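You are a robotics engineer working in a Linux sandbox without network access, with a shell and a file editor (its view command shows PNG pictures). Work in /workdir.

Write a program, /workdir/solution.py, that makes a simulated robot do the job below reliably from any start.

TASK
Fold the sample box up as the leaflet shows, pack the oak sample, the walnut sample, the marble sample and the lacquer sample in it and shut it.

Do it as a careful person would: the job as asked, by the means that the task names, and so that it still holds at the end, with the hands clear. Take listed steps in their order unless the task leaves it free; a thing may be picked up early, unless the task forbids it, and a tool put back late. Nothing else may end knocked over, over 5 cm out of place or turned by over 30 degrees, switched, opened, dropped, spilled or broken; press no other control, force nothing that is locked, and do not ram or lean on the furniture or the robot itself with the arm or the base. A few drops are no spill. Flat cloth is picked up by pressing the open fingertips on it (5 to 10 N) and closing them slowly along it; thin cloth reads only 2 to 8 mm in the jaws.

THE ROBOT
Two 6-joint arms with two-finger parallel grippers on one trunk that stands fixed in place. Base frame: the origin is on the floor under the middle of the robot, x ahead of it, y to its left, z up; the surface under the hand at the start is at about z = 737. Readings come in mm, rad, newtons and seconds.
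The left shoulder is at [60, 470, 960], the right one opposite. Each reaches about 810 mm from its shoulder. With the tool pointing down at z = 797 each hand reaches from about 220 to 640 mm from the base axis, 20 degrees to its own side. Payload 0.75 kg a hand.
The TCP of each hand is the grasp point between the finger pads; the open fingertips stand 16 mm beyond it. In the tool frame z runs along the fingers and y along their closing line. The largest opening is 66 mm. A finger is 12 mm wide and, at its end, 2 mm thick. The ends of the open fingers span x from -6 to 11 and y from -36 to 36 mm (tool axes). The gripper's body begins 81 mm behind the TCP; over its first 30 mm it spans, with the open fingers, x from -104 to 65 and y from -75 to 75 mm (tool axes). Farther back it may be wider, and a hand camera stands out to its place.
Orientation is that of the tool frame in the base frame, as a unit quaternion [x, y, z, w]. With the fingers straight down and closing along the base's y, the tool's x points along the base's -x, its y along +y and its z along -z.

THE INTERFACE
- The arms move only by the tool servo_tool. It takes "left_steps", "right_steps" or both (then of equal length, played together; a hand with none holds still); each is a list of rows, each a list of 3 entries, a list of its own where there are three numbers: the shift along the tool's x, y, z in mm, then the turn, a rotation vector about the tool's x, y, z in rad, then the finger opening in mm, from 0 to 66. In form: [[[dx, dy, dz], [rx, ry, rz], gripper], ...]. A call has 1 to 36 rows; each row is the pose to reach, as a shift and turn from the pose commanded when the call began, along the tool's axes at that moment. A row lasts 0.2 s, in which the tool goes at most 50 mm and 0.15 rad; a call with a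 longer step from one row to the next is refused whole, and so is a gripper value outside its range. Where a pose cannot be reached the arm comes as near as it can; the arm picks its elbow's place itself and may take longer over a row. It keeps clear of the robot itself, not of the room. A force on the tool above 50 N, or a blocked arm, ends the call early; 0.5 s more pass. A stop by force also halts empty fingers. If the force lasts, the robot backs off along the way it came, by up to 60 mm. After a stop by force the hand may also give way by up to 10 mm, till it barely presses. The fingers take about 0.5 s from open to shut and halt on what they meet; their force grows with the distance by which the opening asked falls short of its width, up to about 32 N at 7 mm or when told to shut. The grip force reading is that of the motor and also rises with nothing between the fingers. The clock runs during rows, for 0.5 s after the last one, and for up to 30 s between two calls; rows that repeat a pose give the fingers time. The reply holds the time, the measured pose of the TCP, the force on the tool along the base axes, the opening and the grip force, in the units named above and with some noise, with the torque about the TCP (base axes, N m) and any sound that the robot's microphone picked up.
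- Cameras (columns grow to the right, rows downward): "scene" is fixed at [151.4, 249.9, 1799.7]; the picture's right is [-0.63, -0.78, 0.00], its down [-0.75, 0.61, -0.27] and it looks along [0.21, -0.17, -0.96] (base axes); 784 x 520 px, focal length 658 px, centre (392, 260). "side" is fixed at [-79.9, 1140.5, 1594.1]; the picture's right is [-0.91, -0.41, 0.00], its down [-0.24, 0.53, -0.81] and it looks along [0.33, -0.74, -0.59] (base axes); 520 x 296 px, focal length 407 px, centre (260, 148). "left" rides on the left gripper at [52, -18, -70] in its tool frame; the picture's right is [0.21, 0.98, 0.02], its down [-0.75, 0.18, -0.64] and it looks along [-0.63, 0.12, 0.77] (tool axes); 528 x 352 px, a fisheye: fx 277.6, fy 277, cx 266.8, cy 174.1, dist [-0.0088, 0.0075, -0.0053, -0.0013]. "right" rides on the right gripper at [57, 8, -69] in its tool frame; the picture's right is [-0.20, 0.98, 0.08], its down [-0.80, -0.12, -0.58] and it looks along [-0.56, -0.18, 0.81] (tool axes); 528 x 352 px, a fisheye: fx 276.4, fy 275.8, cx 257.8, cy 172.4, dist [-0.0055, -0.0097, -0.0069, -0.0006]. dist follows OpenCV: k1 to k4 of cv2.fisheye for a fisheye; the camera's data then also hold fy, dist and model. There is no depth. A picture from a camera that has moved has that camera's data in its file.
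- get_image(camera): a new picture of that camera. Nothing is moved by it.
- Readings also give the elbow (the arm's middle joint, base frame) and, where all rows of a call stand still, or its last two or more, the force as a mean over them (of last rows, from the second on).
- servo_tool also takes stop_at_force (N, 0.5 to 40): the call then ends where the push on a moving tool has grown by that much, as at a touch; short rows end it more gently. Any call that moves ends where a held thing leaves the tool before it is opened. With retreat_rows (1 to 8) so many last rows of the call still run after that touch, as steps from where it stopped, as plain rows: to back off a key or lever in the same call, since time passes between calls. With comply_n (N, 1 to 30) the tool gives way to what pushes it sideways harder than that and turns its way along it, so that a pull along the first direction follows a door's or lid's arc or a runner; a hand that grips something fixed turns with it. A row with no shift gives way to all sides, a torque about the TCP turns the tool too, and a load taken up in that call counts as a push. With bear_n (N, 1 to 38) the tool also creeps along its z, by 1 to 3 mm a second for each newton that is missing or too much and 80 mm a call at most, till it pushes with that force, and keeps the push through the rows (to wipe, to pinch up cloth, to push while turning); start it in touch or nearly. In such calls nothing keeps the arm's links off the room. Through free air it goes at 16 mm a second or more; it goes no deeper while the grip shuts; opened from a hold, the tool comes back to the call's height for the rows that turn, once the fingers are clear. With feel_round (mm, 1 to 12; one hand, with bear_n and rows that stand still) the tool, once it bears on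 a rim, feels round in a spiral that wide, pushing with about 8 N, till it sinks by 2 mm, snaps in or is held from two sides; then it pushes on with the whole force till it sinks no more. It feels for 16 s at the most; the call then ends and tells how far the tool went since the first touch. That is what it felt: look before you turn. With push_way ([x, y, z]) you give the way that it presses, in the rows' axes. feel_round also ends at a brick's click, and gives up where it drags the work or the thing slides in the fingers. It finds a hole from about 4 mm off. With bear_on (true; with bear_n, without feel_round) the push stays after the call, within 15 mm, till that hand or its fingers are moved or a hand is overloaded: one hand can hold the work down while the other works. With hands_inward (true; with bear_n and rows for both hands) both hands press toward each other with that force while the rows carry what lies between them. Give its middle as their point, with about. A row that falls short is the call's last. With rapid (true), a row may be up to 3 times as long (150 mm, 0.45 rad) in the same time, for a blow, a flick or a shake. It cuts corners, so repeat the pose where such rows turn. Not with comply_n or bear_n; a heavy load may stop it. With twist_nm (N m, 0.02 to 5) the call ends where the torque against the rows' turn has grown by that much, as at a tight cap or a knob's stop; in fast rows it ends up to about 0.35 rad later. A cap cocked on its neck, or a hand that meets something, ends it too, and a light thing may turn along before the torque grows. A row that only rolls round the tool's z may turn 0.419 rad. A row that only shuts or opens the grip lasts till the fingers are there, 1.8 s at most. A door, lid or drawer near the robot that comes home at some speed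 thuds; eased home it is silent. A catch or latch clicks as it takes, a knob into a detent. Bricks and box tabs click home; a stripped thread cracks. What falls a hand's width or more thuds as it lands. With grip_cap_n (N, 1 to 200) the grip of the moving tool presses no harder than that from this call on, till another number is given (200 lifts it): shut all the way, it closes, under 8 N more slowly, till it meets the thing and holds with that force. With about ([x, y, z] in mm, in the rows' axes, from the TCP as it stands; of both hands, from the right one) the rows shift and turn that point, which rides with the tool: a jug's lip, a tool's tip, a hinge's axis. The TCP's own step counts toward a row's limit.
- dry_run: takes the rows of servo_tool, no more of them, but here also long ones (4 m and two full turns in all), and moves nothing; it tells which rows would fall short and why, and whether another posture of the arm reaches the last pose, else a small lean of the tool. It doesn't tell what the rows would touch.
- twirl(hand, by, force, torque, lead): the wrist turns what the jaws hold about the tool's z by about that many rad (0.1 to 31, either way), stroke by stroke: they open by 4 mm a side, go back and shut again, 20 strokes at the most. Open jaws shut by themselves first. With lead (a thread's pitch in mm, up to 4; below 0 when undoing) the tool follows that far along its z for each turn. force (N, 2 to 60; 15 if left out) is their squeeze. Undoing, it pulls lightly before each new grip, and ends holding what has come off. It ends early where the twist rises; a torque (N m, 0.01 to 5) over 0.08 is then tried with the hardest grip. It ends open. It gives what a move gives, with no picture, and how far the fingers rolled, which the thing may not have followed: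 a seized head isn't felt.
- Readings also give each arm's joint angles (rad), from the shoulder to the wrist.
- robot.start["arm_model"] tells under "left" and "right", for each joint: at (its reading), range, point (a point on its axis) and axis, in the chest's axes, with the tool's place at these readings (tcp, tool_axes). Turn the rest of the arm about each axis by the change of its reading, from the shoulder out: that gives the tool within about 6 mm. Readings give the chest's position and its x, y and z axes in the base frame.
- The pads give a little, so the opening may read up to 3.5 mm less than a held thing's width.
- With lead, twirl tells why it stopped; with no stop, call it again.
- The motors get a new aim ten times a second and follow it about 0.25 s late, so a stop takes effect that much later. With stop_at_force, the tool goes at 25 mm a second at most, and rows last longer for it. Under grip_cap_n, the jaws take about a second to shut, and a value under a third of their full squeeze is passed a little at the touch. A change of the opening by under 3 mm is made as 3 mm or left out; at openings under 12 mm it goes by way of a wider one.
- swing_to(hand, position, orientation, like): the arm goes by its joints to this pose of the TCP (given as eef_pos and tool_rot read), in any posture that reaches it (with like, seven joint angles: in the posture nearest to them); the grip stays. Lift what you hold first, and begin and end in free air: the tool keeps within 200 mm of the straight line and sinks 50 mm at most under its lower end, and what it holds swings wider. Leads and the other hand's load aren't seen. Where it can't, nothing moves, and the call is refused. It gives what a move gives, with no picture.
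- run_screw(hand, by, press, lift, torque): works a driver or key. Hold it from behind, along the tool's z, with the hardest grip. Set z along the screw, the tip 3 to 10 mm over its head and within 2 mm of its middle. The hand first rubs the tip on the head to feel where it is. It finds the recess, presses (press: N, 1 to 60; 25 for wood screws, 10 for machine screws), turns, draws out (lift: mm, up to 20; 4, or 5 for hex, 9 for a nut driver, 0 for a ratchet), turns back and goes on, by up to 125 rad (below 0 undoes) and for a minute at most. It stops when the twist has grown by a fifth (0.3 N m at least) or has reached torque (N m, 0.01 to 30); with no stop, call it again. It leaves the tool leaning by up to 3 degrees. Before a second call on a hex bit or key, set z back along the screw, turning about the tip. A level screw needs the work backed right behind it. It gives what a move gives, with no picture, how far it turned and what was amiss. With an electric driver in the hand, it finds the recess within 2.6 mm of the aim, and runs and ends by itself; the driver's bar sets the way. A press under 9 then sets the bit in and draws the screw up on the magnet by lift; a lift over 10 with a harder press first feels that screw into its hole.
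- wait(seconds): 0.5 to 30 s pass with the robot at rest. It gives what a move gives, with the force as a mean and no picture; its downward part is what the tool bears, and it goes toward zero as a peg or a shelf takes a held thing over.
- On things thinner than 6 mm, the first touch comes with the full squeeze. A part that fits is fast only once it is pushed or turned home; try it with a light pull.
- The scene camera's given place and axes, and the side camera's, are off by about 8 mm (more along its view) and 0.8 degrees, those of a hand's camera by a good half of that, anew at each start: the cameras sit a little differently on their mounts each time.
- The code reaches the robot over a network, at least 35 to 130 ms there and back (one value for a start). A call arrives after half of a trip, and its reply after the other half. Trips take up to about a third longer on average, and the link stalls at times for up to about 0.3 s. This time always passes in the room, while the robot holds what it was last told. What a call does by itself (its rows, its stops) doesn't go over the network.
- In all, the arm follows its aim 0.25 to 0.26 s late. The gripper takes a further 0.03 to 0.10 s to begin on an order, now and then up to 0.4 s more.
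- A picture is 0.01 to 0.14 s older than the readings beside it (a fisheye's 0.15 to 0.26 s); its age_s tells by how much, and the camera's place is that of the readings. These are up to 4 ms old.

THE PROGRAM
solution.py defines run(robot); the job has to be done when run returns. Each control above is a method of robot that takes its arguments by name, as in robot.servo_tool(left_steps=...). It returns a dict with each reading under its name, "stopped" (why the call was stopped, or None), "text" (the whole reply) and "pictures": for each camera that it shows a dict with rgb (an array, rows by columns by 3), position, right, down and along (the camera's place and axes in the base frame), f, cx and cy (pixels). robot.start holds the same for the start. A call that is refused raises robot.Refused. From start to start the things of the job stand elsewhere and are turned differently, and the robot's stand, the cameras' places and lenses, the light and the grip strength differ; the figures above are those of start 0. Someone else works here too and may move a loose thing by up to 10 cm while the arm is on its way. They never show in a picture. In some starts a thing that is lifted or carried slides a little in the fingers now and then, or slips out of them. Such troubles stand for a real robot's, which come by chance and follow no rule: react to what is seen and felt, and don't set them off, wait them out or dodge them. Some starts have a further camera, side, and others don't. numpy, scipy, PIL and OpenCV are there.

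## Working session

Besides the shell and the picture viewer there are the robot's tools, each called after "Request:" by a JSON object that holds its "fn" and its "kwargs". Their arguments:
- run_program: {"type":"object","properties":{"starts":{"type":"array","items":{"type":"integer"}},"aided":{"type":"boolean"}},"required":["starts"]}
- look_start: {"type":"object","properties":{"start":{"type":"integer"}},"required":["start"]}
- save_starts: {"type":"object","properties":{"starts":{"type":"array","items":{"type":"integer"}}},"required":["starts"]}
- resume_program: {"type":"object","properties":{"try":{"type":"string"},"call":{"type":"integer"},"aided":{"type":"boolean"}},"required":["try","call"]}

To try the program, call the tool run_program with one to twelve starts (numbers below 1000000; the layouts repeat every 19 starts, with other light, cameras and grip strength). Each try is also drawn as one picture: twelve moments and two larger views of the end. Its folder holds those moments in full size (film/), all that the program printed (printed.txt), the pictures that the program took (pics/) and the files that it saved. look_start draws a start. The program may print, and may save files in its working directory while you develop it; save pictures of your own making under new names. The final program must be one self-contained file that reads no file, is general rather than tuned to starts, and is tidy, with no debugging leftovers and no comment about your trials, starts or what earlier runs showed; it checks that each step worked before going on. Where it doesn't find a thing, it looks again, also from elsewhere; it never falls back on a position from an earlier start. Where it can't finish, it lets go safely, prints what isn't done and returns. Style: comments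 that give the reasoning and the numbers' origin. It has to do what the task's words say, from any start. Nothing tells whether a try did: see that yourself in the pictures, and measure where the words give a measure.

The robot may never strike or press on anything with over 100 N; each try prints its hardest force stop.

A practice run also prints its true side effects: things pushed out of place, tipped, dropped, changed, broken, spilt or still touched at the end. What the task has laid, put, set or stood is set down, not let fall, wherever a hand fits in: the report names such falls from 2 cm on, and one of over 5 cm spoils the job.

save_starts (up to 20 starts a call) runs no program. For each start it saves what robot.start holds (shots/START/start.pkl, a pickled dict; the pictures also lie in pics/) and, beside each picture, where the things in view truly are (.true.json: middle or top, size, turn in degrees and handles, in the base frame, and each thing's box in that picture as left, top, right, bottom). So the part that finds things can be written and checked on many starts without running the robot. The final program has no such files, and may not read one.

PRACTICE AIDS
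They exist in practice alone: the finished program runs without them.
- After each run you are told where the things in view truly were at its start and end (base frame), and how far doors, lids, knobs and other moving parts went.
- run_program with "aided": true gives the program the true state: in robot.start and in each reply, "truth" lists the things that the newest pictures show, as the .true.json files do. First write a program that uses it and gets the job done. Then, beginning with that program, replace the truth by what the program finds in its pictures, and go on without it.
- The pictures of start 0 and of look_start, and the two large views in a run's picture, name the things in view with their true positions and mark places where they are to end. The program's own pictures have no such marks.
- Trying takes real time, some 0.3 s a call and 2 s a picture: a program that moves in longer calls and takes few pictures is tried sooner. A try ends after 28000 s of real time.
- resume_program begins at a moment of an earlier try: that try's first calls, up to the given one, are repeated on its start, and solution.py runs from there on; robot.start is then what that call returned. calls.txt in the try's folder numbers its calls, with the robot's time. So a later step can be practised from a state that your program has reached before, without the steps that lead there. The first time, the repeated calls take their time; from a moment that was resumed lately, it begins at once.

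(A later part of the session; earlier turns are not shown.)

```bash
cd /workdir && cat src/d_bench.py && cat src/g_run.py
```

```text
# ---------------------------------------------------------------- looking and reaching

FLIPS = (1, -1)
CAMERA_ON_HAND = vec(52, 0, -84)  # from the fingertips, near enough for aiming it


def view_pose(arm, eye, target, roll):
    """Pose of a hand whose camera is at `eye` and sees `target` beyond the fingertips."""
    line = eye - target
    R = (tipped(bearing(line), np.degrees(np.arccos(line[2] / norm(line))))
         @ hand_axes(bearing(arm.shoulder - target) - 90 + roll) @ rot_y(20))
    return Pose(eye - R @ CAMERA_ON_HAND, R, OPEN)


class Bench:
    """What is known of the things on the table, and the moves that all steps share."""

    def __init__(self, robot):
        self.rig = Rig(robot)
        self.blank = Blank((0, 0, TABLE_Z), 0)
        self.table = None
        self.samples, self.packed, self.put_aside = {}, {}, set()
        self.sightings, self.touches = [], []  # of the blank, for the calibration
        self.scene_camera = None  # its corrected place and axes
        self.unsure = {}  # creases worked on since the last look, with their largest angles
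        self.last_look = self.rig.left, 0, 20
        self.holder = None  # the arm that holds the box down

    def things(self):
        return np.vstack([self.blank.balls(), sample_balls(self.samples.values())])

    def picture(self, arm=None):
        camera = arm.name if arm else "scene"
        view = View(self.rig.call("get_image", camera=camera)["pictures"][camera], self.rig, arm)
        if not arm and self.scene_camera:
            view.p, view.R = self.scene_camera
            view.develop()
        rim, outward, _ = self.blank.rim()
        view.learn_colours(self.table.bare(self.blank) if self.table else WORK_AREA.at_height(TABLE_Z),
                           (rim - 10 * outward)[None])
        return view

    def view_from(self, arm, eye, target, roll=0):
        """A picture from as near to `eye` as the arm gets."""
        def make(nearer, higher, turn):
            place = eye + level(bearing(arm.shoulder - eye)) * (too_far + nearer) + UP * higher
            return [view_pose(arm, place, target, roll + turn)]

        too_far = max(norm((eye - arm.shoulder)[:2]) - 620, 0)
        way = self.rig.best(self.rig.ways(
            arm, make, product((0, 30, 60, 100, 150, 210), (0, 60, 120), (0, 40, -40, 80, -80)),
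            lambda nearer, higher, turn: 0.1 * (nearer + higher) + 0.05 * abs(turn), self.things()), "look")
        self.rig.travel(arm, way.poses[0], way.q, self.things())
        return self.picture(arm)

    def survey(self, stations):
        """Picture and touch the blank with both hands, and calibrate the arms on it."""
        rig, blank, views = self.rig, self.blank.folded({}), []
        for arm in rig.arms:
            self.rest(rig.other(arm))
            for y, height, roll in stations:
                views.append(self.view_from(arm, blank.to_base((0, y, height)), blank.to_base((0, y, 0)), roll))
        if not self.table:
            search_blank(views, blank, range(-180, 180, 4))
        sightings = self.sightings + [(view, blank) for view in views]
        matched, due = calibrate(rig, sightings, self.touches, (40, 30, 20, 10, 5, 3))
        DEV.log("survey", matched, due, DEV.off(blank))  # DEV
        if matched < max(500, 0.7 * due):
            raise Setback("the blank was not recognised")
        self.sightings = sightings
        self.blank.place, self.blank.yaw, rig.table_z = blank.place.copy(), blank.yaw, blank.place[2]
        for arm in rig.arms[::-1]:
            self.touch_card(arm)
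        self.rest(arm)
        calibrate(rig, sightings, self.touches, (5, 3, 3))
        DEV.log("survey", DEV.off(blank), [round(a.forward(r + a.offset)[0][2] - 6 * abs(a.forward(r + a.offset)[1][2, 0]) - blank.place[2] - CARD, 1) for a, r in self.touches])  # DEV
        DEV.save("sightings", (freeze(self), freeze([v for v, _ in self.sightings]), [(id(k), freeze(k)) for _, k in self.sightings], DEV.truth))  # DEV
        self.blank.place, self.blank.yaw, rig.table_z = blank.place.copy(), blank.yaw, blank.place[2]
        for view in views:
            view.develop()
        return views

    def touch_card(self, arm):
        """Pictures leave the fingertips' height some 4 mm in doubt; a touch settles that."""
        def make(y, lean, flip):
            point = vec(0, y, CARD)
            closing = bearing(self.blank.to_box(arm.shoulder) - point) - 90
            return [self.blank.touch(point + UP * z, closing, lean, 0, flip, 0) for z in (15, -2)]

        ways = self.rig.ways(arm, make, product((-140, -110, -40, 40, 110, 200), (0, 15, 30), FLIPS),
                             lambda y, lean, flip: 0.5 * lean + 0.02 * abs(y), self.things())
        if ways:
            way = self.alone("touch the card", ways)
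            self.reach(way, UP * 60)
            arm.push = -10 * UP
            self.rig.move(arm, way.poses[1:], step=4, dwell=1)
            self.touches.append((arm, arm.reading))
            DEV.state(self, "touch", arm)  # DEV
            self.leave(arm, UP * 80)

    def expect(self, angles):
        """Note where creases should come to rest; the next look measures them."""
        for panel, angle in angles.items():
            self.unsure[panel] = max(angle + 25, self.blank.angle[panel] + 10, self.unsure.get(panel, 0))
        self.blank.angle.update(angles)

    def look(self, arm, y, z=20, spread=80, height=240):
        """Measure the box from two places over a point on its middle line."""
        self.last_look = arm, y, z, spread, height
        eyes = [self.blank.to_base((x, y + aside * arm.side, z + height))
                for x, aside in ((-spread, -30), (spread, 70))]
        eyes.sort(key=lambda eye: norm(eye - arm.goal.p))
        views = [self.view_from(arm, eye, self.blank.to_base((0, y, z))) for eye in eyes]
        DEV.before(self, views)  # DEV
        found = self.blank.folded({})
        share = track(views, found, self.unsure, self.table)
        guesses = []
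        if share < 0.88:  # it may have been shifted
            guesses = [self.blank.slid(level(angle) * 28, 0, UP) for angle in range(0, 360, 60)]
        if share < 0.65:
            guesses.append(self.blank.folded({}))
            search_blank(views + [self.picture()], guesses[-1], self.blank.yaw + np.arange(-60, 61, 4))
        to_beat = max(share + 0.07, 0.68)
        for guess in guesses:
            matched = track(views, guess, self.unsure, self.table)
            if matched > to_beat:
                found, share, to_beat = guess, matched, matched
        DEV.after(found, share)  # DEV
        if share < 0.5:
            raise Setback("the box was not recognised")
        self.blank.place, self.blank.yaw, self.blank.angle = found.place, found.yaw, found.angle
        self.unsure = {}

    def rest(self, arm):
        """Take a hand out of the other's way and out of the scene camera's sight."""
        if arm is self.holder:
            self.release()

        def make(y, z):
            return [Pose(vec(290, y * arm.side, z), hand_axes(90), OPEN)]

        way = self.rig.best(self.rig.ways(arm, make, product((380, 480), (960, 1040)),
                                          lambda y, z: 0.02 * (y + z), self.things()), "rest")
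        if norm(arm.goal.p - way.poses[0].p) > 20:
            self.rig.travel(arm, way.poses[0], way.q, self.things())

    def reach(self, way, offset):
        """Travel to a place `offset` from a way's first pose, then go straight to that."""
        arm, first = way.arm, way.poses[0]
        self.rig.travel(arm, arm.drawn_in(shifted(first, offset)), way.q, self.things())
        self.rig.move(arm, [first], step=15)
        self.rig.settle(arm)

    def skim(self, arm, poses):
        """Feel for the table at the first pose, then go on just above it.

        The fingertips are grippy, so one that drags on the table jams and has to be raised.
        """
        arm.push = -12 * UP
        self.rig.move(arm, poses[:1], dwell=1)
        arm.push, height = np.zeros(3), arm.pose.p[2] - arm.goal.p[2] + 0.6
        trim, poses = -0.6, between(arm.goal, poses, 30, 0.1)
        for pose in poses + poses[-1:] * 3:
            self.rig.move(arm, [shifted(pose, UP * (height + trim))], step=7, turn=0.04, touching=True)
            lag = arm.pose.p - pose.p
            if norm(lag[:2]) > 4:
                height += 0.7
            elif pose is poses[-1]:
                break
            trim -= 0.6 * (lag[2] - height)

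    def leave(self, arm, offset):
        arm.push = np.zeros(3)
        self.rig.move(arm, [arm.drawn_in(shifted(arm.goal, offset))], step=12, touching=True)

    def release(self):
        if self.holder:
            arm, self.holder = self.holder, None
            self.leave(arm, UP * (self.blank.place[2] + 80 - arm.goal.p[2]))

    def alone(self, purpose, ways):
        """Choose among the ways of a one-handed step, with the other hand at rest."""
        self.release()
        if ways:
            arm = max(ways, key=lambda way: self.rig.merit(way, way.margin)).arm
            self.rest(self.rig.other(arm))
            ways = [way for way in ways if way.arm is arm]
        return self.rig.best(ways, purpose)

    def holds(self, arm, spots):
        """Ways to press both fingertips on one of some spots of the box frame, the first ones best."""
        def make(spot, closing, lean, flip, width):
            pose = self.blank.touch(vec(*spot), closing, lean * arm.side, 0, flip, width)
            return [shifted(pose, UP * 10), pose]

        return self.rig.ways(
            arm, make, product(spots, (0, 30 * arm.side), (0, 15, 28, 40, 50), FLIPS, (OPEN, 24)),
            lambda spot, closing, lean, flip, width: 3 * spots.index(spot) + 0.05 * lean - 0.1 * width,
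            self.things()[norm(self.things()[:, :3] - self.blank.to_base(WALL_TOP)) > 60]
            if WALL_TOP in spots else self.things())

    def held(self, purpose, ways, spots, look_at):
        """Choose a way and a hold that keep clear of each other, and hold the box down.

        Returns the way as it is after a look at the box in that hold.
        """
        rig = self.rig
        holder = rig.other(rig.best(ways, purpose).arm)
        holds = self.holds(holder, spots)
        if not holds:
            raise Setback(f"no hand reaches to hold the box to {purpose}")

        def in_place(hold):
            return (self.holder is holder and norm(hold.poses[1].p - holder.goal.p) < 12
                    and abs(hold.q - holder.goal_q).max() < 0.12 and hold.poses[1].width == holder.goal.width)

        def room(way, hold):
            return min(way.margin, hold.margin + 10, gap(way.balls, hold.balls) + 10)

        way, hold = max(product(ways, holds), key=lambda pair: (
            rig.merit(pair[0], room(*pair)) - pair[1].cost + 10 * in_place(pair[1])))
        DEV.log("held", purpose, way.option, round(way.margin), hold.option, round(hold.margin), round(room(way, hold)), in_place(hold))  # DEV
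        if room(way, hold) < -10:
            raise Setback(f"the hands are in each other's way to {purpose}")
        if not in_place(hold):
            self.rest(way.arm)
            self.release()
            self.reach(hold, UP * (70 - hold.option[0][2]))
            self.holder, holder.push = holder, -UP * HOLD_FORCE
            rig.move(holder, hold.poses[1:])
            self.look(way.arm, *look_at)
        return way._replace(poses=way.make(*way.option))

    def let_go(self):
        """Free both hands from whatever they touch, the holding one last."""
        for arm in sorted(self.rig.arms, key=lambda arm: arm is self.holder):
            if arm is not self.holder and (arm.goal.p[2] < self.blank.place[2] + 60
                                           or gap(arm.balls(arm.q, arm.width), self.things()) < 15):
                arm.push = np.zeros(3)
                self.rig.move(arm, [opened(shifted(arm.pose, UP * 2), arm.width + 20)], dwell=2, touching=True)
                self.leave(arm, 20 * UP - 50 * arm.goal.R[:, 2])
            self.rest(arm)


HOLD_FORCE = 22  # the table's friction then takes some 10 N sideways
WALL_TOP = (0, -83, 51)  # the middle of the locked front wall's top


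def on_card(*ys, x=0):
    return [(x, y, 2) for y in ys]


# ---------------------------------------------------------------- the job

def refine_calibration(bench):
    """Add close views of the blank where the hands will work on it."""
    bench.survey([(-130, 220, 0), (0, 300, 70), (200, 230, -60)])


# What to do, where the box has to be for it, and how.
STEPS = [
    ("find the blank and the samples", None, take_stock),
    ("calibrate the hands", LEFT_PLACE, refine_calibration),
    *[(f"fold the {side}", LEFT_PLACE, fold_side, side) for side in SIDES],
    *[(f"fold the {ear}", LEFT_PLACE, fold_ear, ear) for ear in ("right back ear", "left back ear")],
    ("calibrate the hands again", RIGHT_PLACE, refine_calibration),
    *[(f"fold the {ear}", RIGHT_PLACE, fold_ear, ear) for ear in ("right front ear", "left front ear")],
    ("fold and lock the front wall", RIGHT_PLACE, fold_front),
    ("raise the back wall", RIGHT_PLACE, raise_back_wall),
    ("fold the right wing", RIGHT_PLACE, fold_in_jaws, "right wing", (120, 266), 96, 86),
    ("fold the left wing", RIGHT_PLACE, fold_in_jaws, "left wing", (-120, 266), 96, 86),
    ("fold the flap", RIGHT_PLACE, fold_in_jaws, "flap", (0, 318), 68, 55, 25),
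    *[(f"pack the {name} sample", None, pack, name) for name in SAMPLE_COLOURS],
    ("shut the box", None, shut_lid),
]


def attempt(bench, place, step, *arguments):
    """Do a step; after a setback let go, see how the box stands and try again."""
    for tries_left in range(5, -1, -1):
        try:
            if tries_left < 5:
                bench.let_go()
                if bench.table:
                    bench.look(*bench.last_look)
            if place:
                slide_box(bench, place, 25 if tries_left > 3 else 10)
            return step(bench, *arguments)
        except Setback as setback:
            DEV.log("SETBACK", setback)  # DEV
            if DEV.give_up(setback): raise GiveUp(setback)  # DEV
            if not tries_left:
                raise GiveUp(setback) from None


def run(robot):
    bench = Bench(robot)
    bench = DEV.begin(bench)  # DEV
    for index, (what, *how) in enumerate(STEPS):
        if DEV.step(bench, index, what): continue  # DEV
        try:
            attempt(bench, *how)
        except GiveUp as reason:
            print(f"Could not {what}: {reason}.")
            break  # DEV
            print("Not done:", "; ".join(entry[0] for entry in STEPS[index:]))
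            break
    try:
        bench.let_go()
    except Setback as setback:
        print(f"The hands could not be drawn back: {setback}.")
```

```bash
cd /workdir && cat src/a_core.py
```

```text
"""Fold the sample box, pack the four samples in it and shut it.

The blank lies loose and its creases spring back, so it is first slid to where both
arms reach it: one hand holds it down while the other bends a panel past its place.
The hand cameras are calibrated on the flat blank, and after every step a hinged
model of the blank is fitted to their pictures to see what the step achieved.

Lengths are in mm, forces in N, joint angles in rad and all other angles in degrees.
The box frame has its origin on the table under the middle of the box's floor, with
y toward the lid and z up.
"""
import re
from collections import namedtuple
from functools import lru_cache
from itertools import product

import cv2
import numpy as np
from scipy import ndimage
from scipy.optimize import linear_sum_assignment
from scipy.spatial.distance import cdist
from scipy.spatial.transform import Rotation


class Setback(Exception):
    """A step did not go as planned; it may be tried again after a new look."""


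class GiveUp(Exception):
    """The job cannot be finished."""


# ---------------------------------------------------------------- geometry

UP = np.array([0.0, 0.0, 1.0])

# A pose of a hand: the point midway between its fingertips, its axes, its opening.
Pose = namedtuple("Pose", "p R width")


def vec(*values):
    return np.array(values, float)


def norm(v):
    return np.linalg.norm(v, axis=-1)


def cos_sin(angle):
    return vec(np.cos(np.radians(angle)), np.sin(np.radians(angle)))


def level(angle):
    """The horizontal unit vector with that bearing."""
    return vec(*cos_sin(angle), 0)


def bearing(v):
    return np.degrees(np.arctan2(v[1], v[0]))


def wrap(angle):
    return (angle + 180) % 360 - 180


def about(axis, radians):
    """Rotation about the coordinate axis 0, 1 or 2."""
    j, k = (axis + 1) % 3, (axis + 2) % 3
    R = np.eye(3)
    R[j, j] = R[k, k] = np.cos(radians)
    R[k, j] = np.sin(radians)
    R[j, k] = -R[k, j]
    return R


def rot_x(angle):
    return about(0, np.radians(angle))


def rot_y(angle):
    return about(1, np.radians(angle))


def rot_z(angle):
    return about(2, np.radians(angle))


def from_rotvec(v):
    return cv2.Rodrigues(np.asarray(v, float))[0]


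def to_rotvec(R):
    return Rotation.from_matrix(R).as_rotvec()


def tipped(toward, angle):
    """Rotation that tips the vertical over by `angle` toward a bearing."""
    return rot_z(toward) @ rot_y(angle) @ rot_z(-toward)


def hand_axes(closing, lean=0, tilt=0, flip=1):
    """Axes of a hand that points down and closes along the bearing `closing`.

    `tilt` tips the hand's body away from that bearing, `lean` tips it sideways
    (both fingertips stay level), and `flip` = -1 turns it half round.
    """
    down = np.array([[0, flip, 0], [flip, 0, 0], [0, 0, -1.0]])
    return rot_z(closing) @ rot_y(-tilt) @ rot_x(-lean) @ down


def shifted(pose, shift):
    return pose._replace(p=pose.p + shift)


def swung(pose, pivot, R):
    return Pose(pivot + R @ (pose.p - pivot), R @ pose.R, pose.width)


def opened(pose, width):
    return pose._replace(width=width)


def between(start, poses, step, turn):
    """The poses with others filled in, at most `step` mm and `turn` rad apart."""
    filled = []
    for end in poses:
        swing = to_rotvec(start.R.T @ end.R)
        count = int(np.ceil(max(norm(end.p - start.p) / step, norm(swing) / turn, 1)))
        for part in np.arange(1, count + 1) / count:
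            filled.append(Pose(start.p + (end.p - start.p) * part,
                               start.R @ from_rotvec(swing * part), end.width))
        start = end
    return filled


# ---------------------------------------------------------------- one arm

# Link lengths, the kink of the upper arm and the joint ranges, from the arm model.
UPPER_ARM, FOREARM, WRIST_TO_TIP, KINK = 305.85, 300.0, 215.7, 0.19595
JOINT_LOW = vec(-3.054, -1.815, 0.035, -3.054, -1.8326, -3.054)
JOINT_HIGH = vec(3.054, 1.2217, 3.107, 3.054, 2.199, 3.054)
TCP_TO_TIP, OPEN = 16.0, 66.0
# How the soft joints lag their command, identified from commands and readings:
# stiffness (N m/rad), sag per N m of gravity, and the dead band of friction (rad).
STIFFNESS = vec(200, 300, 400, 75, 100, 30)
SAG = vec(0, -0.0028, -0.0018, -0.0135, -0.0026, 0)
DEAD_BAND = vec(0.0027, 0.0095, 0.0072, 0.0018, 0.0033, 0.004)
DEAD_BAND_PER_LOAD = vec(0, 0.00125, 0, 0, 0, 0)
# Balls that cover the hand, measured in pictures of it: tool x, tool y (a finger's
# from its pad), height above the fingertips, radius.
FINGER_BALLS = [(0, 2, 5, 6), (0, 5, 20, 12), (0, 10, 45, 19), (0, 12, 75, 26)]
BODY_BALLS = ([(0, y, 107, 27) for y in (-54, -20, 20, 54)]
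              + [(0, 0, height, 40) for height in (145, 185, 216)]
              + [(58, 0, 97, 25), (-55, 0, 135, 33), (-80, 0, 135, 33)])


class Arm:
    """Kinematics of one arm, and what has to be commanded to get it somewhere.

    `q` are true joint angles: the readings plus the calibrated `offset`.
    """

    def __init__(self, name, reply):
        self.name = name
        self.side = 1 if name == "left" else -1
        self.signs = vec(-self.side, 1, 1, -self.side, 1, -self.side)
        self.shoulder = vec(60, 470 * self.side, reply["chest position"][2])
        # Calibration: joint offsets, shift of the shoulder, error of the camera mount.
        self.offset, self.shift, self.mount = np.zeros(6), np.zeros(3), np.zeros(6)
        self.push = np.zeros(3)  # force that the fingertips are to exert
        self.read(reply)
        self.start_over(min(self.width, OPEN))

    def read(self, reply):
        # The position is read more finely than the joints, so it refines them.
        q = np.delete(reply[self.name + "_joint angles"], 2)
        R = self.forward(q)[1]
        tip = reply[self.name + "_eef_pos"] + R[:, 2] * TCP_TO_TIP + self.shift
        self.reading = self.inverse(tip, R, q)
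        self.width, self.grip = reply[self.name + "_width"], reply[self.name + "_grip_force"]
        self.force = norm(reply[self.name + "_force"])

    @property
    def q(self):
        return self.reading + self.offset

    @property
    def pose(self):
        return Pose(*self.forward(self.q), self.width)

    def stopped(self):
        """After a stop the robot commands the place where the arm is, sag included."""
        self.command = self.reading + self.lead(self.q, 0)
        self.command_known = False

    def start_over(self, width):
        """Take the place where the arm is as its goal."""
        self.stopped()
        self.goal_q, self.goal = self.q, opened(self.pose, width)
        self.heading, self.trim = np.zeros(6), np.zeros(6)

    def chain(self, q):
        """Shoulder, elbow, wrist, the tool's axes and the six joint axes."""
        a = q * self.signs
        waist = about(2, a[0])
        fore = waist @ about(1, a[1] + a[2] - np.pi / 2)
        rolled = fore @ about(0, a[3])
        R = (rolled @ about(1, a[4]) @ about(0, a[5]))[:, ::-1] * [-1, 1, 1]
        shoulder = self.shoulder + self.shift
        elbow = shoulder + waist @ about(1, a[1] + KINK)[:, 2] * UPPER_ARM
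        axes = vec(waist[:, 2], waist[:, 1], waist[:, 1], fore[:, 0], rolled[:, 1], R[:, 2])
        return shoulder, elbow, elbow + fore[:, 0] * FOREARM, R, axes * self.signs[:, None]

    def forward(self, q):
        wrist, R = self.chain(q)[2:4]
        return wrist + R[:, 2] * WRIST_TO_TIP, R

    def inverse(self, p, R, near):
        """Joint angles for a pose: of the two wrist postures, the one nearer `near`."""
        wrist = p - R[:, 2] * WRIST_TO_TIP - self.shoulder - self.shift
        a, b = UPPER_ARM, FOREARM
        span = np.clip(norm(wrist), 20, a + b - 1e-3)
        upper = (np.arctan2(norm(wrist[:2]), wrist[2])
                 - np.arccos((a * a + span * span - b * b) / (2 * a * span)))
        bend = np.pi - np.arccos((a * a + b * b - span * span) / (2 * a * b))
        waist = np.arctan2(wrist[1], wrist[0])
        fore = about(2, waist) @ about(1, upper + bend - np.pi / 2)
        M = fore.T @ (R * [-1, 1, 1])[:, ::-1]
        postures = []
        for k in (1, -1):
            q = self.signs * vec(waist, upper - KINK, bend + KINK,
                                 np.arctan2(k * M[1, 0], -k * M[2, 0]),
                                 k * np.arccos(np.clip(M[0, 0], -1, 1)),
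                                 np.arctan2(k * M[0, 1], k * M[0, 2]))
            postures.append(near + (q - near + np.pi) % (2 * np.pi) - np.pi)
        return min(postures, key=lambda q: abs(q - near).sum())

    def posture(self, pose):
        """Joint angles for a pose, with the forearm not rolled much past a quarter turn."""
        q = self.inverse(pose.p, pose.R, vec(0.8, 0.8, 1, 0, 0.3, 0))
        other = q * [1, 1, 1, 1, -1, 1] - np.sign(q) * [0, 0, 0, np.pi, 0, np.pi]
        return min(q, other, key=lambda q: abs(q[3]) + 0.66 * (q[4] < 0))

    def lead(self, q, heading):
        """How far the command must lie ahead of q, for joints going by `heading`."""
        shoulder, elbow, wrist, R, axes = self.chain(q)
        pivots = vec(shoulder, shoulder, elbow, wrist, wrist, wrist)
        load = np.zeros(6)
        for mass, middle, carriers in ((0.8, 0.3 * shoulder + 0.7 * elbow, 2),
                                       (0.85, 0.3 * elbow + 0.7 * wrist, 3),
                                       (0.9, wrist + R[:, 2] * 90, 5)):
            lever = middle - pivots
            torque = (axes[:, 1] * lever[:, 0] - axes[:, 0] * lever[:, 1]) * mass * 9.81e-3
            load[:carriers] += torque[:carriers]
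        return load * SAG + heading * (DEAD_BAND + abs(load) * DEAD_BAND_PER_LOAD)

    def command_for(self, q):
        """The command that brings the joints to q while the tips exert `push`."""
        shoulder, elbow, wrist, R, axes = self.chain(q)
        levers = (wrist + R[:, 2] * WRIST_TO_TIP
                  - vec(shoulder, shoulder, elbow, wrist, wrist, wrist))
        give = np.cross(axes, levers) @ self.push / 1000 / STIFFNESS
        return q - self.offset + self.lead(q, self.heading) + self.trim + give

    def tcp(self, command):
        """The TCP's pose for a command, as the robot itself reckons it."""
        p, R = self.forward(command)
        return p - self.shift - R[:, 2] * TCP_TO_TIP, R

    def balls(self, q, width):
        """Rows of x, y, z, radius that cover the hand and the forearm."""
        _, elbow, wrist, R, _ = self.chain(q)
        hand = vec(*[(x, k * (width / 2 + y), height, radius)
                     for x, y, height, radius in FINGER_BALLS for k in (1, -1)], *BODY_BALLS)
        hand[:, 2] = WRIST_TO_TIP - hand[:, 2]
        hand[:, :3] = wrist + hand[:, :3] @ R.T
        forearm = np.full((6, 4), 40.0)
        forearm[:, :3] = wrist + np.outer(np.arange(1, 7) / 6, elbow - wrist)
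        return np.vstack([hand, forearm])

    def drawn_in(self, pose):
        """The pose, drawn toward the shoulder if the wrist would be out of reach."""
        wrist = pose.p - pose.R[:, 2] * WRIST_TO_TIP - self.shoulder
        reach = np.sqrt(592 ** 2 - wrist[2] ** 2) - 0.15 * max(wrist[2], 0)
        return shifted(pose, -wrist * [1, 1, 0] * max(0, 1 - reach / norm(wrist[:2])))


def gap(balls, others):
    """The least distance between two sets of balls."""
    if not len(balls) or not len(others):
        return np.inf
    return (cdist(balls[:, :3], others[:, :3]) - balls[:, 3:] - others[:, 3]).min()


# ---------------------------------------------------------------- moving both arms

# The platform that carries the arms overhangs the table: front edge, underside, top.
PLATFORM_X, PLATFORM_LOW, PLATFORM_HIGH = 192.0, 773.0, 833.0
TABLE_Z = 737.0  # as told, to within 10 mm; the calibration finds the true height
NO_BALLS = np.zeros((0, 4))

# A checked way for one arm. `margin` is the room to spare, in mm or their like.
Way = namedtuple("Way", "arm make option poses q balls margin cost")


class Rig:
    """Plans and sends the motions of the two arms."""

    def __init__(self, robot):
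        self.robot = robot
        self.left, self.right = self.arms = [Arm(name, robot.start) for name in ("left", "right")]
        self.obstacles = NO_BALLS  # the leaflet's stand
        self.table_z = TABLE_Z
        self.clicks = 0

    def other(self, arm):
        return self.right if arm is self.left else self.left

    def call(self, control, **arguments):
        try:
            reply = getattr(self.robot, control)(**arguments)
        except self.robot.Refused as refusal:
            raise Setback(f"{control} was refused: {refusal}") from None
        if control != "get_image":
            for arm in self.arms:
                arm.read(reply)
        self.clicks += reply["text"].count("click")
        DEV.reply(control, reply)  # DEV
        return reply

    def wait(self, seconds):
        self.call("wait", seconds=seconds)

    def move(self, arm, poses, step=25, turn=0.1, dwell=0, touching=False, **options):
        """Go through the poses in straight lines, then stay for `dwell` rows.

        In free air, what the arm falls short by is trimmed off its next commands.
        """
        poses = between(arm.goal, poses, step, turn)
        free = not (touching or arm.push.any())
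        q, moved_from, rows = arm.goal_q, (arm.q if free else arm.goal_q.copy()), []
        for pose in poses + poses[-1:] * dwell:
            q = arm.inverse(pose.p, pose.R, q)
            if (np.any(q - arm.offset < JOINT_LOW + 0.02) or np.any(q - arm.offset > JOINT_HIGH - 0.02)
                    or norm(arm.forward(q)[0] - pose.p) > 1):
                raise Setback(f"the {arm.name} arm does not reach {pose.p.round()}")
            moving = abs(q - moved_from) > 0.0015
            arm.heading[moving] = np.sign(q - moved_from)[moving]
            moved_from[moving] = q[moving]
            rows.append((arm.command_for(q), float(np.clip(pose.width, 0, OPEN))))
        arm.goal_q, arm.goal = q, poses[-1]
        before = arm.q
        self.send(arm, rows, 42 if free else 12, options)
        DEV.moved(arm, free)  # DEV
        if free:
            # A joint that has stayed stuck beyond its goal tells nothing.
            tells = (abs(arm.q - before) > 0.002) | ((q - arm.q) * arm.heading > 0)
            arm.trim += 0.6 * tells * np.clip(q - arm.q, -0.01, 0.01)

    def send(self, arm, rows, longest, options):
        """Send joint commands as servo rows, each within the limits for a row."""
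        while rows:
            split, last = [], arm.command
            for command, width in rows:
                (p0, R0), (p1, R1) = arm.tcp(last), arm.tcp(command)
                count = int(np.ceil(max(norm(p1 - p0) / longest, norm(to_rotvec(R0.T @ R1)) / 0.135,
                                        abs(command - last).max() / 0.16, 1) - 1e-3))
                split += [(last + (command - last) * k / count, width) for k in range(1, count + 1)]
                last = command
            p0, R0 = arm.tcp(arm.command)
            steps = []
            for command, width in split[:36]:
                p, R = arm.tcp(command)
                steps.append([(R0.T @ (p - p0)).tolist(), to_rotvec(R0.T @ R).tolist(), width])
            reply = self.call("servo_tool", **{arm.name + "_steps": steps}, **options)
            arm.command, rows = command, split[36:]
            other = self.other(arm)
            if "held thing left" in reply["text"]:
                # Card that slides in the jaws ends a call too; callers check the opening.
                # A stop resets both hands' commands, so the other has to take up its push anew.
                arm.stopped()
                other.stopped()
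                if other.push.any():
                    self.move(other, [other.goal])
                row = re.search(r"in row (\d+)", reply["text"])
                rows = split[(int(row.group(1)) if row else len(steps)) - 1:]
            elif reply["stopped"] or "out of reach" in reply["text"]:
                arm.start_over(width)
                other.stopped()
                raise Setback(f"the {arm.name} arm was stopped: {reply['stopped'] or 'out of reach'}")

    def settle(self, arm):
        """In free air, close in on the goal until it is met to about a millimetre."""
        for _ in range(3):
            if norm(arm.pose.p - arm.goal.p) > 1.2:
                self.move(arm, [arm.goal])

    def insist(self, arm, along=None):
        """Against springy card the arm gives by about 2 mm a newton: push to make that up.

        With `along`, only what is missing in that direction counts.
        """
        for _ in range(2):
            short = arm.goal.p - arm.pose.p
            if along is not None:
                short = along * (along @ short)
            if norm(short) > 1.2:
                arm.push = arm.push + np.clip(0.7 * short, -4, 4)
                self.move(arm, [arm.goal])

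    def bear_down(self, arm):
        """Press as hard as is safe: till the reading, which stops a call at 50 N, is near 38 N."""
        for _ in range(4):
            arm.push = arm.push - UP * np.clip(0.8 * (38 - arm.force), -5, 18)
            self.move(arm, [arm.goal])

    def pin_command(self, arm):
        """Rows count from the last command, which only swing_to sets outright."""
        if not arm.command_known:
            arm.trim[:] = 0
            command = arm.command_for(arm.goal_q)
            p, R = arm.tcp(command)
            self.call("swing_to", hand=arm.name, position=p.tolist(),
                      orientation=Rotation.from_matrix(R).as_quat().tolist(),
                      like=np.insert(command, 2, 0).tolist())
            arm.command, arm.command_known = command, True

    def room(self, balls):
        """Distance of balls from platform and obstacles, and but for fingers from the table."""
        x, _, z, radius = balls.T
        beyond = np.maximum([x - PLATFORM_X, np.maximum(z - PLATFORM_HIGH, PLATFORM_LOW - z)], 0)
        return min((np.hypot(*beyond) - radius).min(), gap(balls, self.obstacles),
                   (z - radius)[radius > 20].min() - self.table_z)

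    def ways(self, arm, make, options, cost=lambda *option: 0, avoid=NO_BALLS):
        """The options for which the arm can go through the poses `make(*option)`."""
        found = []
        for option in options:
            poses = make(*option)
            q = first = arm.posture(poses[0])
            margin, balls = np.inf, []
            for pose in poses:
                last, q = q, arm.inverse(pose.p, pose.R, q)
                # Keep off the joints' ends, the stretched elbow and the straight wrist.
                margin = min(margin, 200 * (min(*(q - JOINT_LOW), *(JOINT_HIGH - q)) - 0.05),
                             200 * (q[2] - 0.4), 200 * (q[4] * np.sign(first[4]) - 0.15),
                             40 * (1.2 - abs(q[3] - last[3])))
                if margin < 0:
                    break
                balls.append(arm.balls(q, pose.width))
            else:
                balls = np.vstack(balls)
                # The balls are up to 10 mm larger than what they cover.
                margin = min(margin, self.room(balls) + 10, gap(balls, avoid) + 3)
                if margin > 0:
                    found.append(Way(arm, make, option, poses, first, balls, margin, cost(*option)))
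        return found

    def clearance(self, way):
        """The way's margin, with the other arm where it now is."""
        other = self.other(way.arm)
        return min(way.margin, gap(way.balls, other.balls(other.q, other.width)) + 10)

    @staticmethod
    def merit(way, margin):
        """Room counts up to 25 mm; beyond, what is cheap and needs little turning wins."""
        return min(margin, 25) - way.cost - 0.5 * abs(way.q - way.arm.goal_q)[3:].sum()

    def best(self, ways, purpose):
        if not ways:
            raise Setback(f"no hand reaches to {purpose}")
        way = max(ways, key=lambda way: self.merit(way, self.clearance(way)))
        DEV.log("plan", purpose, way.arm.name, way.option, round(way.margin), round(self.clearance(way)))  # DEV
        return way

    def travel(self, arm, pose, near, avoid):
        """Go to a pose by the joints, as directly as the things to `avoid` allow."""
        self.pin_command(arm)
        other = self.other(arm)
        avoid = np.vstack([avoid, other.balls(other.q, other.width)])
        end = arm.inverse(pose.p, pose.R, near)
        lowest = min(arm.goal.p[2], pose.p[2])

        def raised(pose, q, rise, aside):
            pose = arm.drawn_in(shifted(pose, vec(0, aside * arm.side, rise)))
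            return arm.inverse(pose.p, pose.R, q)

        routes = []
        for rise, aside in ((0, 0), (50, 0), (120, 0), (50, 100), (150, 150)):
            knots = [arm.goal_q, end]
            if rise:
                knots[1:1] = [raised(arm.goal, arm.goal_q, rise, aside), raised(pose, end, rise, aside)]
            route = np.vstack([np.linspace(a, b, int(abs(b - a).max() / 0.09) + 2)[1:]
                               for a, b in zip(knots, knots[1:])])
            poses = [Pose(*arm.forward(q), pose.width) for q in route]
            balls = np.vstack([arm.balls(q, max(pose.width, arm.width)) for q in route])
            dip = lowest - min(step.p[2] for step in poses)
            routes.append((min(self.room(balls), gap(balls, avoid), 25 - dip, 15) - 0.02 * rise, poses))
            if routes[-1][0] > 11:
                break
        room, poses = max(routes, key=lambda route: route[0])
        if room < 5: DEV.log("tight travel", arm.name, [round(r[0]) for r in routes])  # DEV
        if room < -15:
            raise Setback(f"the {arm.name} arm finds no free way")
        self.move(arm, poses, step=40, turn=0.13, dwell=1)
```

```bash
cd /workdir && sed -n 1,140p src/b_vision.py && cat dev/r.sh && cat src/z_dev.py | head -120
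```

```text
# ---------------------------------------------------------------- pictures

def sample_at(image, uv, outside=0):
    """The image's values at pixel places of the shape (rows, columns, 2)."""
    return cv2.remap(image, uv.astype(np.float32), None, cv2.INTER_LINEAR,
                     borderMode=cv2.BORDER_CONSTANT, borderValue=outside)


class View:
    """A picture, the place of its camera, and which pixels the robot itself hides."""

    def __init__(self, picture, rig, arm=None):
        self.arm = arm
        self.rgb = np.asarray(picture["rgb"])
        self.focal = vec(picture["f"], picture.get("fy", picture["f"]))
        self.centre = vec(picture["cx"], picture["cy"]) - 0.5  # to pixel middles
        self.fisheye = list(picture["dist"]) if picture.get("model") == "fisheye" else None
        self.p = vec(*picture["position"])
        self.R = from_rotvec(to_rotvec(vec(picture["right"], picture["down"], picture["along"]).T))
        self.robot_balls = np.vstack([other.balls(other.q, other.width)
                                      for other in rig.arms if other is not arm])
        if arm:
            self.reading, self.width = arm.reading, arm.width
            tip, R = arm.forward(arm.reading)
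            self.on_tool = R.T @ (self.p - tip + arm.shift), R.T @ self.R
        self.locate()
        self.develop()

    def locate(self):
        """Place a hand's camera by the arm's calibration."""
        if self.arm:
            tip, R = self.arm.forward(self.reading + self.arm.offset)
            self.p = tip + R @ (self.on_tool[0] + self.arm.mount[:3])
            self.R = R @ from_rotvec(self.arm.mount[3:]) @ self.on_tool[1]

    def develop(self):
        """Colour ratios, which shadows hardly change, and the mask of hidden pixels."""
        smooth = cv2.GaussianBlur(self.rgb.astype(np.float32), (0, 0), 0.7)
        logs = np.log(smooth + 6)
        self.light = logs.mean(axis=2)
        self.tint = logs[..., ::2] - logs[..., 1:2]  # red and blue against green
        self.red_less_blue = smooth[..., 0] - smooth[..., 2]
        rows, columns = self.light.shape
        pixels = np.dstack(np.meshgrid(np.arange(0.5, columns, 2), np.arange(0.5, rows, 2)))
        rays = self.rays(pixels)
        to_balls = self.robot_balls[:, :3] - self.p
        tangent = np.sqrt(np.maximum(norm(to_balls) ** 2 - (self.robot_balls[:, 3] + 6) ** 2, 0))
        hidden = (rays @ to_balls.T > tangent).any(axis=2)
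        for z in (PLATFORM_LOW, PLATFORM_HIGH):
            x = self.p[0] + rays[..., 0] * (z - self.p[2]) / np.minimum(rays[..., 2], -1e-3)
            hidden |= (x < PLATFORM_X + 6) & (self.p[2] > z)
        if self.fisheye:
            hidden |= norm((pixels - self.centre) / self.focal) > 1.05  # the lens's dark rim
        self.hidden = cv2.resize(hidden.astype(np.float32), (columns, rows))
        self.over_table = np.ones_like(self.hidden)  # till the table has been found
        if self.arm:
            self.hide_fingers()

    def hide_fingers(self):
        tip, R = self.arm.forward(self.reading + self.arm.offset)
        for k in (1, -1):
            rings = []
            for height in np.r_[-4, 0:100:6]:
                across = np.interp(height, [0, 55, 70, 95], [6, 22, 31, 25]) + 4
                thick = np.interp(height, [0, 45, 70], [2, 20, 25]) + 4
                ring = vec(*[(x, k * (self.width / 2 + y), -height)
                             for x in (-across, 0, across) for y in (-3, thick / 2, thick)])
                rings.append(self.project(tip + ring @ R.T))
            for pair in zip(rings, rings[1:]):
                cv2.fillConvexPoly(self.hidden, cv2.convexHull(np.vstack(pair).astype(np.int32)), 1)

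    def stretch(self, angle):
        """The fisheye's distortion factor at an angle off its axis."""
        return np.polyval([*self.fisheye[::-1], 1], np.minimum(angle, 1.3) ** 2)

    def lens(self, points):
        if self.fisheye:
            off_axis = np.hypot(points[..., 0], points[..., 1]) + 1e-9
            angle = np.arctan2(off_axis, points[..., 2])
            scale = angle * self.stretch(angle) / off_axis
        else:
            scale = 1 / np.maximum(points[..., 2], 1)
        return self.centre + self.focal * points[..., :2] * scale[..., None]

    def project(self, points):
        return self.lens((points - self.p) @ self.R)

    def rays(self, uv):
        flat = (uv - self.centre) / self.focal
        size = norm(flat)[..., None] + 1e-9
        angle = size / self.stretch(size / self.stretch(size)) if self.fisheye else np.arctan(size)
        return np.concatenate([flat / size * np.sin(angle), np.cos(angle)], -1) @ self.R.T

    def seen_at(self, image, points):
        uv = self.project(points)
        return sample_at(image, uv)[sample_at(self.hidden, uv, 1) == 0]

    def learn_colours(self, on_table, on_card=None):
        """Take the table's tint from the bluest of some places, the card's from others.

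        `warmth` is then 0 on the table, 1 on card and about 0.4 on grey things.
        """
        red_less_blue = np.float32([1, -1])
        tints, lights = (self.seen_at(image, on_table) for image in (self.tint, self.light))
        if len(tints) < 100:
            self.hidden[:], tints, lights = 1, self.tint[0], self.light[0]
        blue = tints @ red_less_blue < np.percentile(tints @ red_less_blue, 6) + 0.15
        tint = np.median(tints[blue], axis=0)
        self.colour = np.dstack([self.tint, self.light - np.percentile(lights[blue], 85)])
        # Things differ from the table in tint or, like white marble, are far lighter.
        unlike = np.maximum(norm(self.tint - tint) / max(0.55 * norm(tint), 0.09),
                            self.colour[..., 2] / 0.25)
        self.thing = np.float32(np.interp(unlike, [0.75, 1.25], [-1, 1]))
        warmth = (self.tint - tint) @ red_less_blue
        card = [] if on_card is None else self.seen_at(warmth, on_card)
        self.warmth = warmth / (max(float(np.percentile(card, 60)), 0.4) if len(card) > 20 else 0.65)
        self.card = np.float32(np.interp(self.warmth, [0.15, 0.35, 0.55, 0.8], [-1, 0, 0, 1])
                               * (self.hidden == 0))


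# ---------------------------------------------------------------- the blank

# The blank as measured in calibrated pictures of it. Each panel has the panel it
# hangs on, the bearing in which it leaves its crease, the crease's distance from the
# origin along that bearing, and its outline in the flat blank.
Panel = namedtuple("Panel", "parent outward crease outline")
CARD = 3.0  # thickness; the creases lie halfway through it


def mirrored(half):
    return half + [(-x, y) for x, y in half[::-1]]


def cut_panels():
    panels = {
        "floor": Panel(None, 0, 0, mirrored([(91.5, -86.5), (91.5, 86.5)])),
        "front wall": Panel("floor", -90, 86.5, mirrored([(91.5, -134.6), (91.5, -86.5)])),
        "wall top": Panel("front wall", -90, 134.6, mirrored([(88.5, -141.5), (88.5, -134.6)])),
#!/bin/bash
# r.sh RUN START from to
awk -F'[# ]' -v a=$3 -v b=$4 '$2>=a && $2<=b' /workdir/runs/$(printf %03d $((10#$1)))_start$2/log.txt | sed -E 's/ push [^ ]+//; s/\(the read.*//; s/servo_tool stopped in row.*left the tool.*/slip/; s/(WT|IW)=[0-9]+\(est (79|100)\)//g; s/  +/ /g' | cut -c1-170; echo
import pickle, time, zlib, base64, traceback
def freeze(o,top=False):
    if isinstance(o,Arm) and not top: return ('@arm',o.name)
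    if isinstance(o,Rig): return ('@rig',[freeze(a.__dict__) for a in o.arms],{k:v for k,v in o.__dict__.items() if k not in('robot','arms','left','right')})
    if isinstance(o,View): return ('@obj','View',freeze({k:v for k,v in o.__dict__.items() if k in 'arm rgb focal centre fisheye p R robot_balls reading width on_tool'.split()}))
    if isinstance(o,(Bench,Blank,Table)): return ('@obj',type(o).__name__,freeze({k:v for k,v in o.__dict__.items() if k!='sightings'}))
    if isinstance(o,Way): return None
    if hasattr(o,'_fields'): return ('@nt',type(o).__name__,[freeze(x) for x in o])
    if isinstance(o,dict): return {k:freeze(v) for k,v in o.items()}
    if isinstance(o,(list,tuple)): return type(o)(freeze(x) for x in o)
    if isinstance(o,np.ndarray): return o.astype(np.float16) if o.size>20000 and o.dtype==float else o.copy()
    return o
def thaw(o,C):
    if isinstance(o,tuple) and o and isinstance(o[0],str) and o[0][:1]=='@':
        if o[0]=='@arm': return getattr(C['rig'],o[1])
        if o[0]=='@nt': return globals()[o[1]](*thaw(o[2],C))
        if o[0]=='@rig':
            r=C['rig']=Rig.__new__(Rig); r.__dict__.update(o[2]); r.robot=C.get('robot'); r.arms=[Arm.__new__(Arm) for _ in o[1]]; r.left,r.right=r.arms
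            for a,d in zip(r.arms,o[1]): a.__dict__.update(thaw(d,C))
            return r
        k=globals()[o[1]]; x=k.__new__(k); x.__dict__.update(thaw(o[2],C))
        if k is Bench: x.sightings=[]; x.__dict__.setdefault('touches',[]); x.__dict__.setdefault('put_aside',set()); x.unsure=x.unsure if isinstance(x.unsure,dict) else {n:x.blank.angle[n]+25 for n in x.unsure}
        return x
    if isinstance(o,dict): return {k:thaw(v,C) for k,v in o.items()}
    if isinstance(o,(list,tuple)): return type(o)(thaw(x,C) for x in o)
    if isinstance(o,np.ndarray) and o.dtype==np.float16: return o.astype(float)
    return o
def abbr(n): return dict(flap='FL',lid='L').get(n) or ''.join(w[0] for w in n.split()).upper()
class Dev:
    n=0; truth={}; f=None; t=0; STATE=None; first=0; last=99; cheat=False; k=0; match=None; quiet=('plan press','plan look','plan rest','plan take','plan fold','plan raise','plan swing')
    def log(s,*a):
        if ' '.join(map(str,a[:2])).startswith(s.quiet): return
        if s.f is None: s.f=open('log.txt','w')
        with np.printoptions(precision=1,suppress=True,linewidth=250): print(f'#{s.n}',*a,file=s.f,flush=True)
    def reply(s,control,r):
        s.n+=1; s.t=r.get('t',s.t); s.take(r); s.force={k:r.get(k+'_force',s.force.get(k)) for k in('left','right','left_grip','right_grip')}
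        for l in r['text'].split('\n'):
            if l and not l.startswith(('t:','left_','right_','chest','left joints','right joints','taken','stops so far')): s.log('!!',control,l[:160])
    def take(s,r):
        s.fresh={t['name'].replace('sample box ','').replace('lid ',''):dict(t,n=s.n) for t in r.get('truth',[])}; s.truth=dict(s.truth,**s.fresh)
    def save(s,name,obj): open(name+'.pkz','wb').write(zlib.compress(pickle.dumps(obj),1))
    def slow(s,b,arm,poses,cams=(),**k):
        for i,p in enumerate(poses):
            b.rig.move(arm,[p],**k); s.state(b,f'{i} F{np.round(s.force[arm.name]).astype(int)}',arm)
            for c in cams: b.rig.call('get_image',camera=c)
    jf=None
    def moved(s,a,free):
        if s.jf is None: s.jf=open('joints.txt','w')
        print(s.n,a.side,int(free),int(a.command_known),*np.r_[a.goal_q,a.q,a.command+a.offset,a.heading,a.trim,a.push,a.lead(a.q,0)].round(5),file=s.jf,flush=True)
    def mark(s,b,i,name): s.save(name,(freeze(b),i,s.n,s.truth))
    force={}
    def begin(s,b):
        s.take(b.rig.robot.start)
        if s.STATE:
            st,s.first,s.n,s.truth=pickle.loads(zlib.decompress(base64.b64decode(s.STATE))); b=thaw(st,dict(robot=b.rig.robot))
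        return b
    def step(s,b,i,what):
        if not s.first<=i<=s.last+1: return True
        s.save(f'state_{i}',(freeze(b),i,s.n,s.truth)); s.log('=====',i,what,f't={s.t:.0f}'); return i>s.last
    setbacks=0; patience=4
    def give_up(s,e):
        s.setbacks+='sample' not in str(e); return s.setbacks>=s.patience
    def off(s,k):
        t=s.truth.get('sample box')
        if not t: return ''
        d=-k.to_box(vec(*t['centre'][:2],t['foot_top_z'][0]))
        return f"err {d[0]:.0f},{d[1]:.0f},{d[2]:.0f},{wrap(k.yaw-t['yaw']):.0f}".replace('-0','0')+(f" tilt{t['tilt']}" if t['tilt'] else '')
    said={}; pull=0; tips=False
    def angles(s,k=None):
        out=[]
        for n in PANELS:
            t=s.fresh.get(n,{}).get('now')
            if t is None: continue
            bad=k and abs(k.angle[n]-t)>3.5
            if abs(t-s.said.get(n,0))>1.9 or bad: s.said[n]=t; out.append(f"{abbr(n)}={t:.0f}"+(f"(est {k.angle[n]:.0f})" if bad else ''))
        return ' '.join(out)
    def state(s,b,tag,a):
        B=rot_z(b.blank.yaw); f=lambda v:','.join(str(round(x)) for x in v)
        s.log(' ',tag,f'lag {f((a.pose.p-a.goal.p)@B)} push {f(a.push@B)} w{a.width:.1f} F{a.force:.0f}',s.off(b.blank),s.angles(),*([b.blank.to_box(a.pose.p+k*a.pose.R[:,1]*a.width/2) for k in(1,-1)] if s.tips else []))
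    def sample(s,name,x,old):
        t=s.truth.get(name+' sample'); s.log('  sample',name,x.p[:2],'moved',round(norm(x.p-old)),round(float(x.score),2),*(['err',x.p[:2]-t['centre'][:2],round(wrap(2*(x.yaw-t['yaw']))/2)] if t else []))
    def before(s,b,views):
        s.fresh={k:t for k,t in s.truth.items() if t['n']>s.n-2*len(views)}
        s.save(f'look_{s.n:04d}',(freeze(b),freeze(views),s.truth,list(s.fresh)))
        if s.cheat:
            for n in PANELS:
                if 'now' in s.fresh.get(n,{}): b.blank.angle[n]=float(s.fresh[n]['now'])*(abs(s.fresh[n]['now'])>1)
            if 0<b.blank.angle['wall top']+b.blank.angle['inner wall']<50: b.blank.angle['inner wall']+=b.blank.angle['wall top']; b.blank.angle['wall top']=0
            b.unsure={}
    def after(s,k,share):
        est=' '.join(f"{abbr(n)}={k.angle[n]:.0f}" for n in PANELS if abs(k.angle[n]-s.said.get(n,0))>1.9)
        s.log('  look',f'{share:.2f}',k.place[:2].round(),round(k.yaw),s.off(k),s.angles(k) if s.truth else est)
        if not s.truth: s.said.update(k.angle)
DEV=Dev()
```

```bash
cd /workdir && grep -E "goal|pushed|SETBACK|plan push|STEP|carry" runs/102_start5/log.txt | cut -c1-230 | head -60; cat tmp/m5.py
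```

```text
#46 goal [406.   62.  745.5] 4
#48 plan carry the walnut sample right (24, 0, 1, 0) 43 43
#64 plan carry the lacquer sample right (24, 0, 1, 0) 35 35
#85 plan carry the oak sample right (36, -10, 1, 0) 8 8
#99 plan push the blank left (0, 1) 25 25
#115   pushed [131. 131.] to [299. 107.] 21 lag 2,-1,1 push 0,0,0 w65.8 F9 err 83,53,1,17 
#121 goal [406.   62.  745.5] 4
#121 plan push the blank left (-30, 1) 29 29
#140   pushed [114. 280.] to [285.  44.] -9 lag -1,-1,-1 push 0,0,0 w65.6 F13 err 11,26,1,7 
#146 goal [406.   62.  745.5] 4
#146 plan push the blank left (-15, 1) 23 23
#162   pushed [105. 283.] to [286.  35.] -7 lag 0,0,0 push 0,0,0 w65.6 F9 err 12,30,1,6 
#168 goal [406.   62.  745.5] 4
#168 plan push the blank left (-30, 1) 29 29
#186   pushed [ 61. 336.] to [289.  25.] -22 lag -1,-1,3 push 0,0,0 w65.6 F13 err 2,28,1,11 
#192 goal [406.   62.  745.5] 4
#192 plan push the blank left (-30, 1) 34 34
#206   pushed [  2. 336.] to [301.   4.] -19 lag 1,-1,2 push 0,0,0 w65.8 F11 err 14,73,1,23 
#211 goal [406.   62.  745.5] 4
#211 plan push the blank left (0, 1) 29 29
#218 SETBACK the left arm was stopped: stopped in row 4 (left hand): the force on the tool passed its limit at 53 N (the readings are from after the stop); the commanded pose is now the measured one
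#226 goal [406.   62.  746.3] 4
#226 plan push the blank left (0, 1) 29 29
#234 SETBACK the left arm was stopped: stopped in row 4 (left hand): the force on the tool passed its limit at 54 N (the readings are from after the stop); the commanded pose is now the measured one
#242 goal [406.   62.  746.4] 4
#242 plan push the blank left (0, 1) 29 29
#249 SETBACK the left arm was stopped: stopped in row 4 (left hand): the force on the tool passed its limit at 53 N (the readings are from after the stop); the commanded pose is now the measured one
#257 goal [406.   62.  746.4] 4
#257 plan push the blank left (0, 1) 29 29
#266 SETBACK the left arm was stopped: stopped in row 4 (left hand): the force on the tool passed its limit at 52 N (the readings are from after the stop); the commanded pose is now the measured one
#274 goal [406.   62.  746.5] 4
#274 plan push the blank left (0, 1) 29 29
#281 SETBACK the left arm was stopped: stopped in row 4 (left hand): the force on the tool passed its limit at 51 N (the readings are from after the stop); the commanded pose is now the measured one
exec(open('/workdir/dev/load.py').read())
ims=[]
for L in (5,10,12):
    if L==5: b=thaw(pickle.loads(zlib.decompress(open('runs/094_start5/state_1.pkz','rb').read()))[0],{})
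    else:
        b=Bench(Fake(L)); b.table,b.blank,F=pickle.load(open('/workdir/tmp/tables.pkl','rb'))[L]; b.samples=name_samples(F,list(SAMPLE_COLOURS))
    places=[b.blank,working_place(b,LEFT_PLACE),working_place(b,RIGHT_PLACE)]; print([(p.place[:2].round(),round(p.yaw)) for p in places])
    grid=WORK_AREA; rims=[p.rim()[0] for p in places]
    swept=sum(filled(grid.uv(r),grid.shape) for e in zip(rims,rims[1:]) for r in np.linspace(*e,12))
    front=places[-1].to_base([(x,y,0) for x,y in mirrored([(30,-300),(45,-180)])]); cv2.fillConvexPoly(swept,grid.uv(front).astype(np.int32),1)
    free=distance_map(swept); t=b.table; P=grid.at_height(t.z)
    im=np.zeros((*grid.shape,3),np.uint8); im[t.inside>0]=90; im[t.from_stand<5]=(200,0,200); im[swept>0]+=np.uint8([70,40,0])
    d=np.min([norm((P-a.shoulder)[...,:2]) for a in b.rig.arms],0)
    im[(free>42)&(t.inside>36)&(t.from_stand>65)&(P[...,0]>252)&(d>250)&(d<660)]=(0,160,0); im[abs(d-600)<1]=255
    for s in b.samples.values(): cv2.circle(im,tuple(grid.uv(s.p).astype(int).tolist()),int(30/grid.cell),(0,0,255),2)
    for r,c in zip(rims,((255,255,0),(0,255,255),(255,0,0))):
        for u in grid.uv(r): cv2.circle(im,tuple(u.astype(int).tolist()),0,c,-1)
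    ims.append(im)
print(grid.shape,grid.cell,P[0,0],P[-1,-1]); sheet(ims,3)
```

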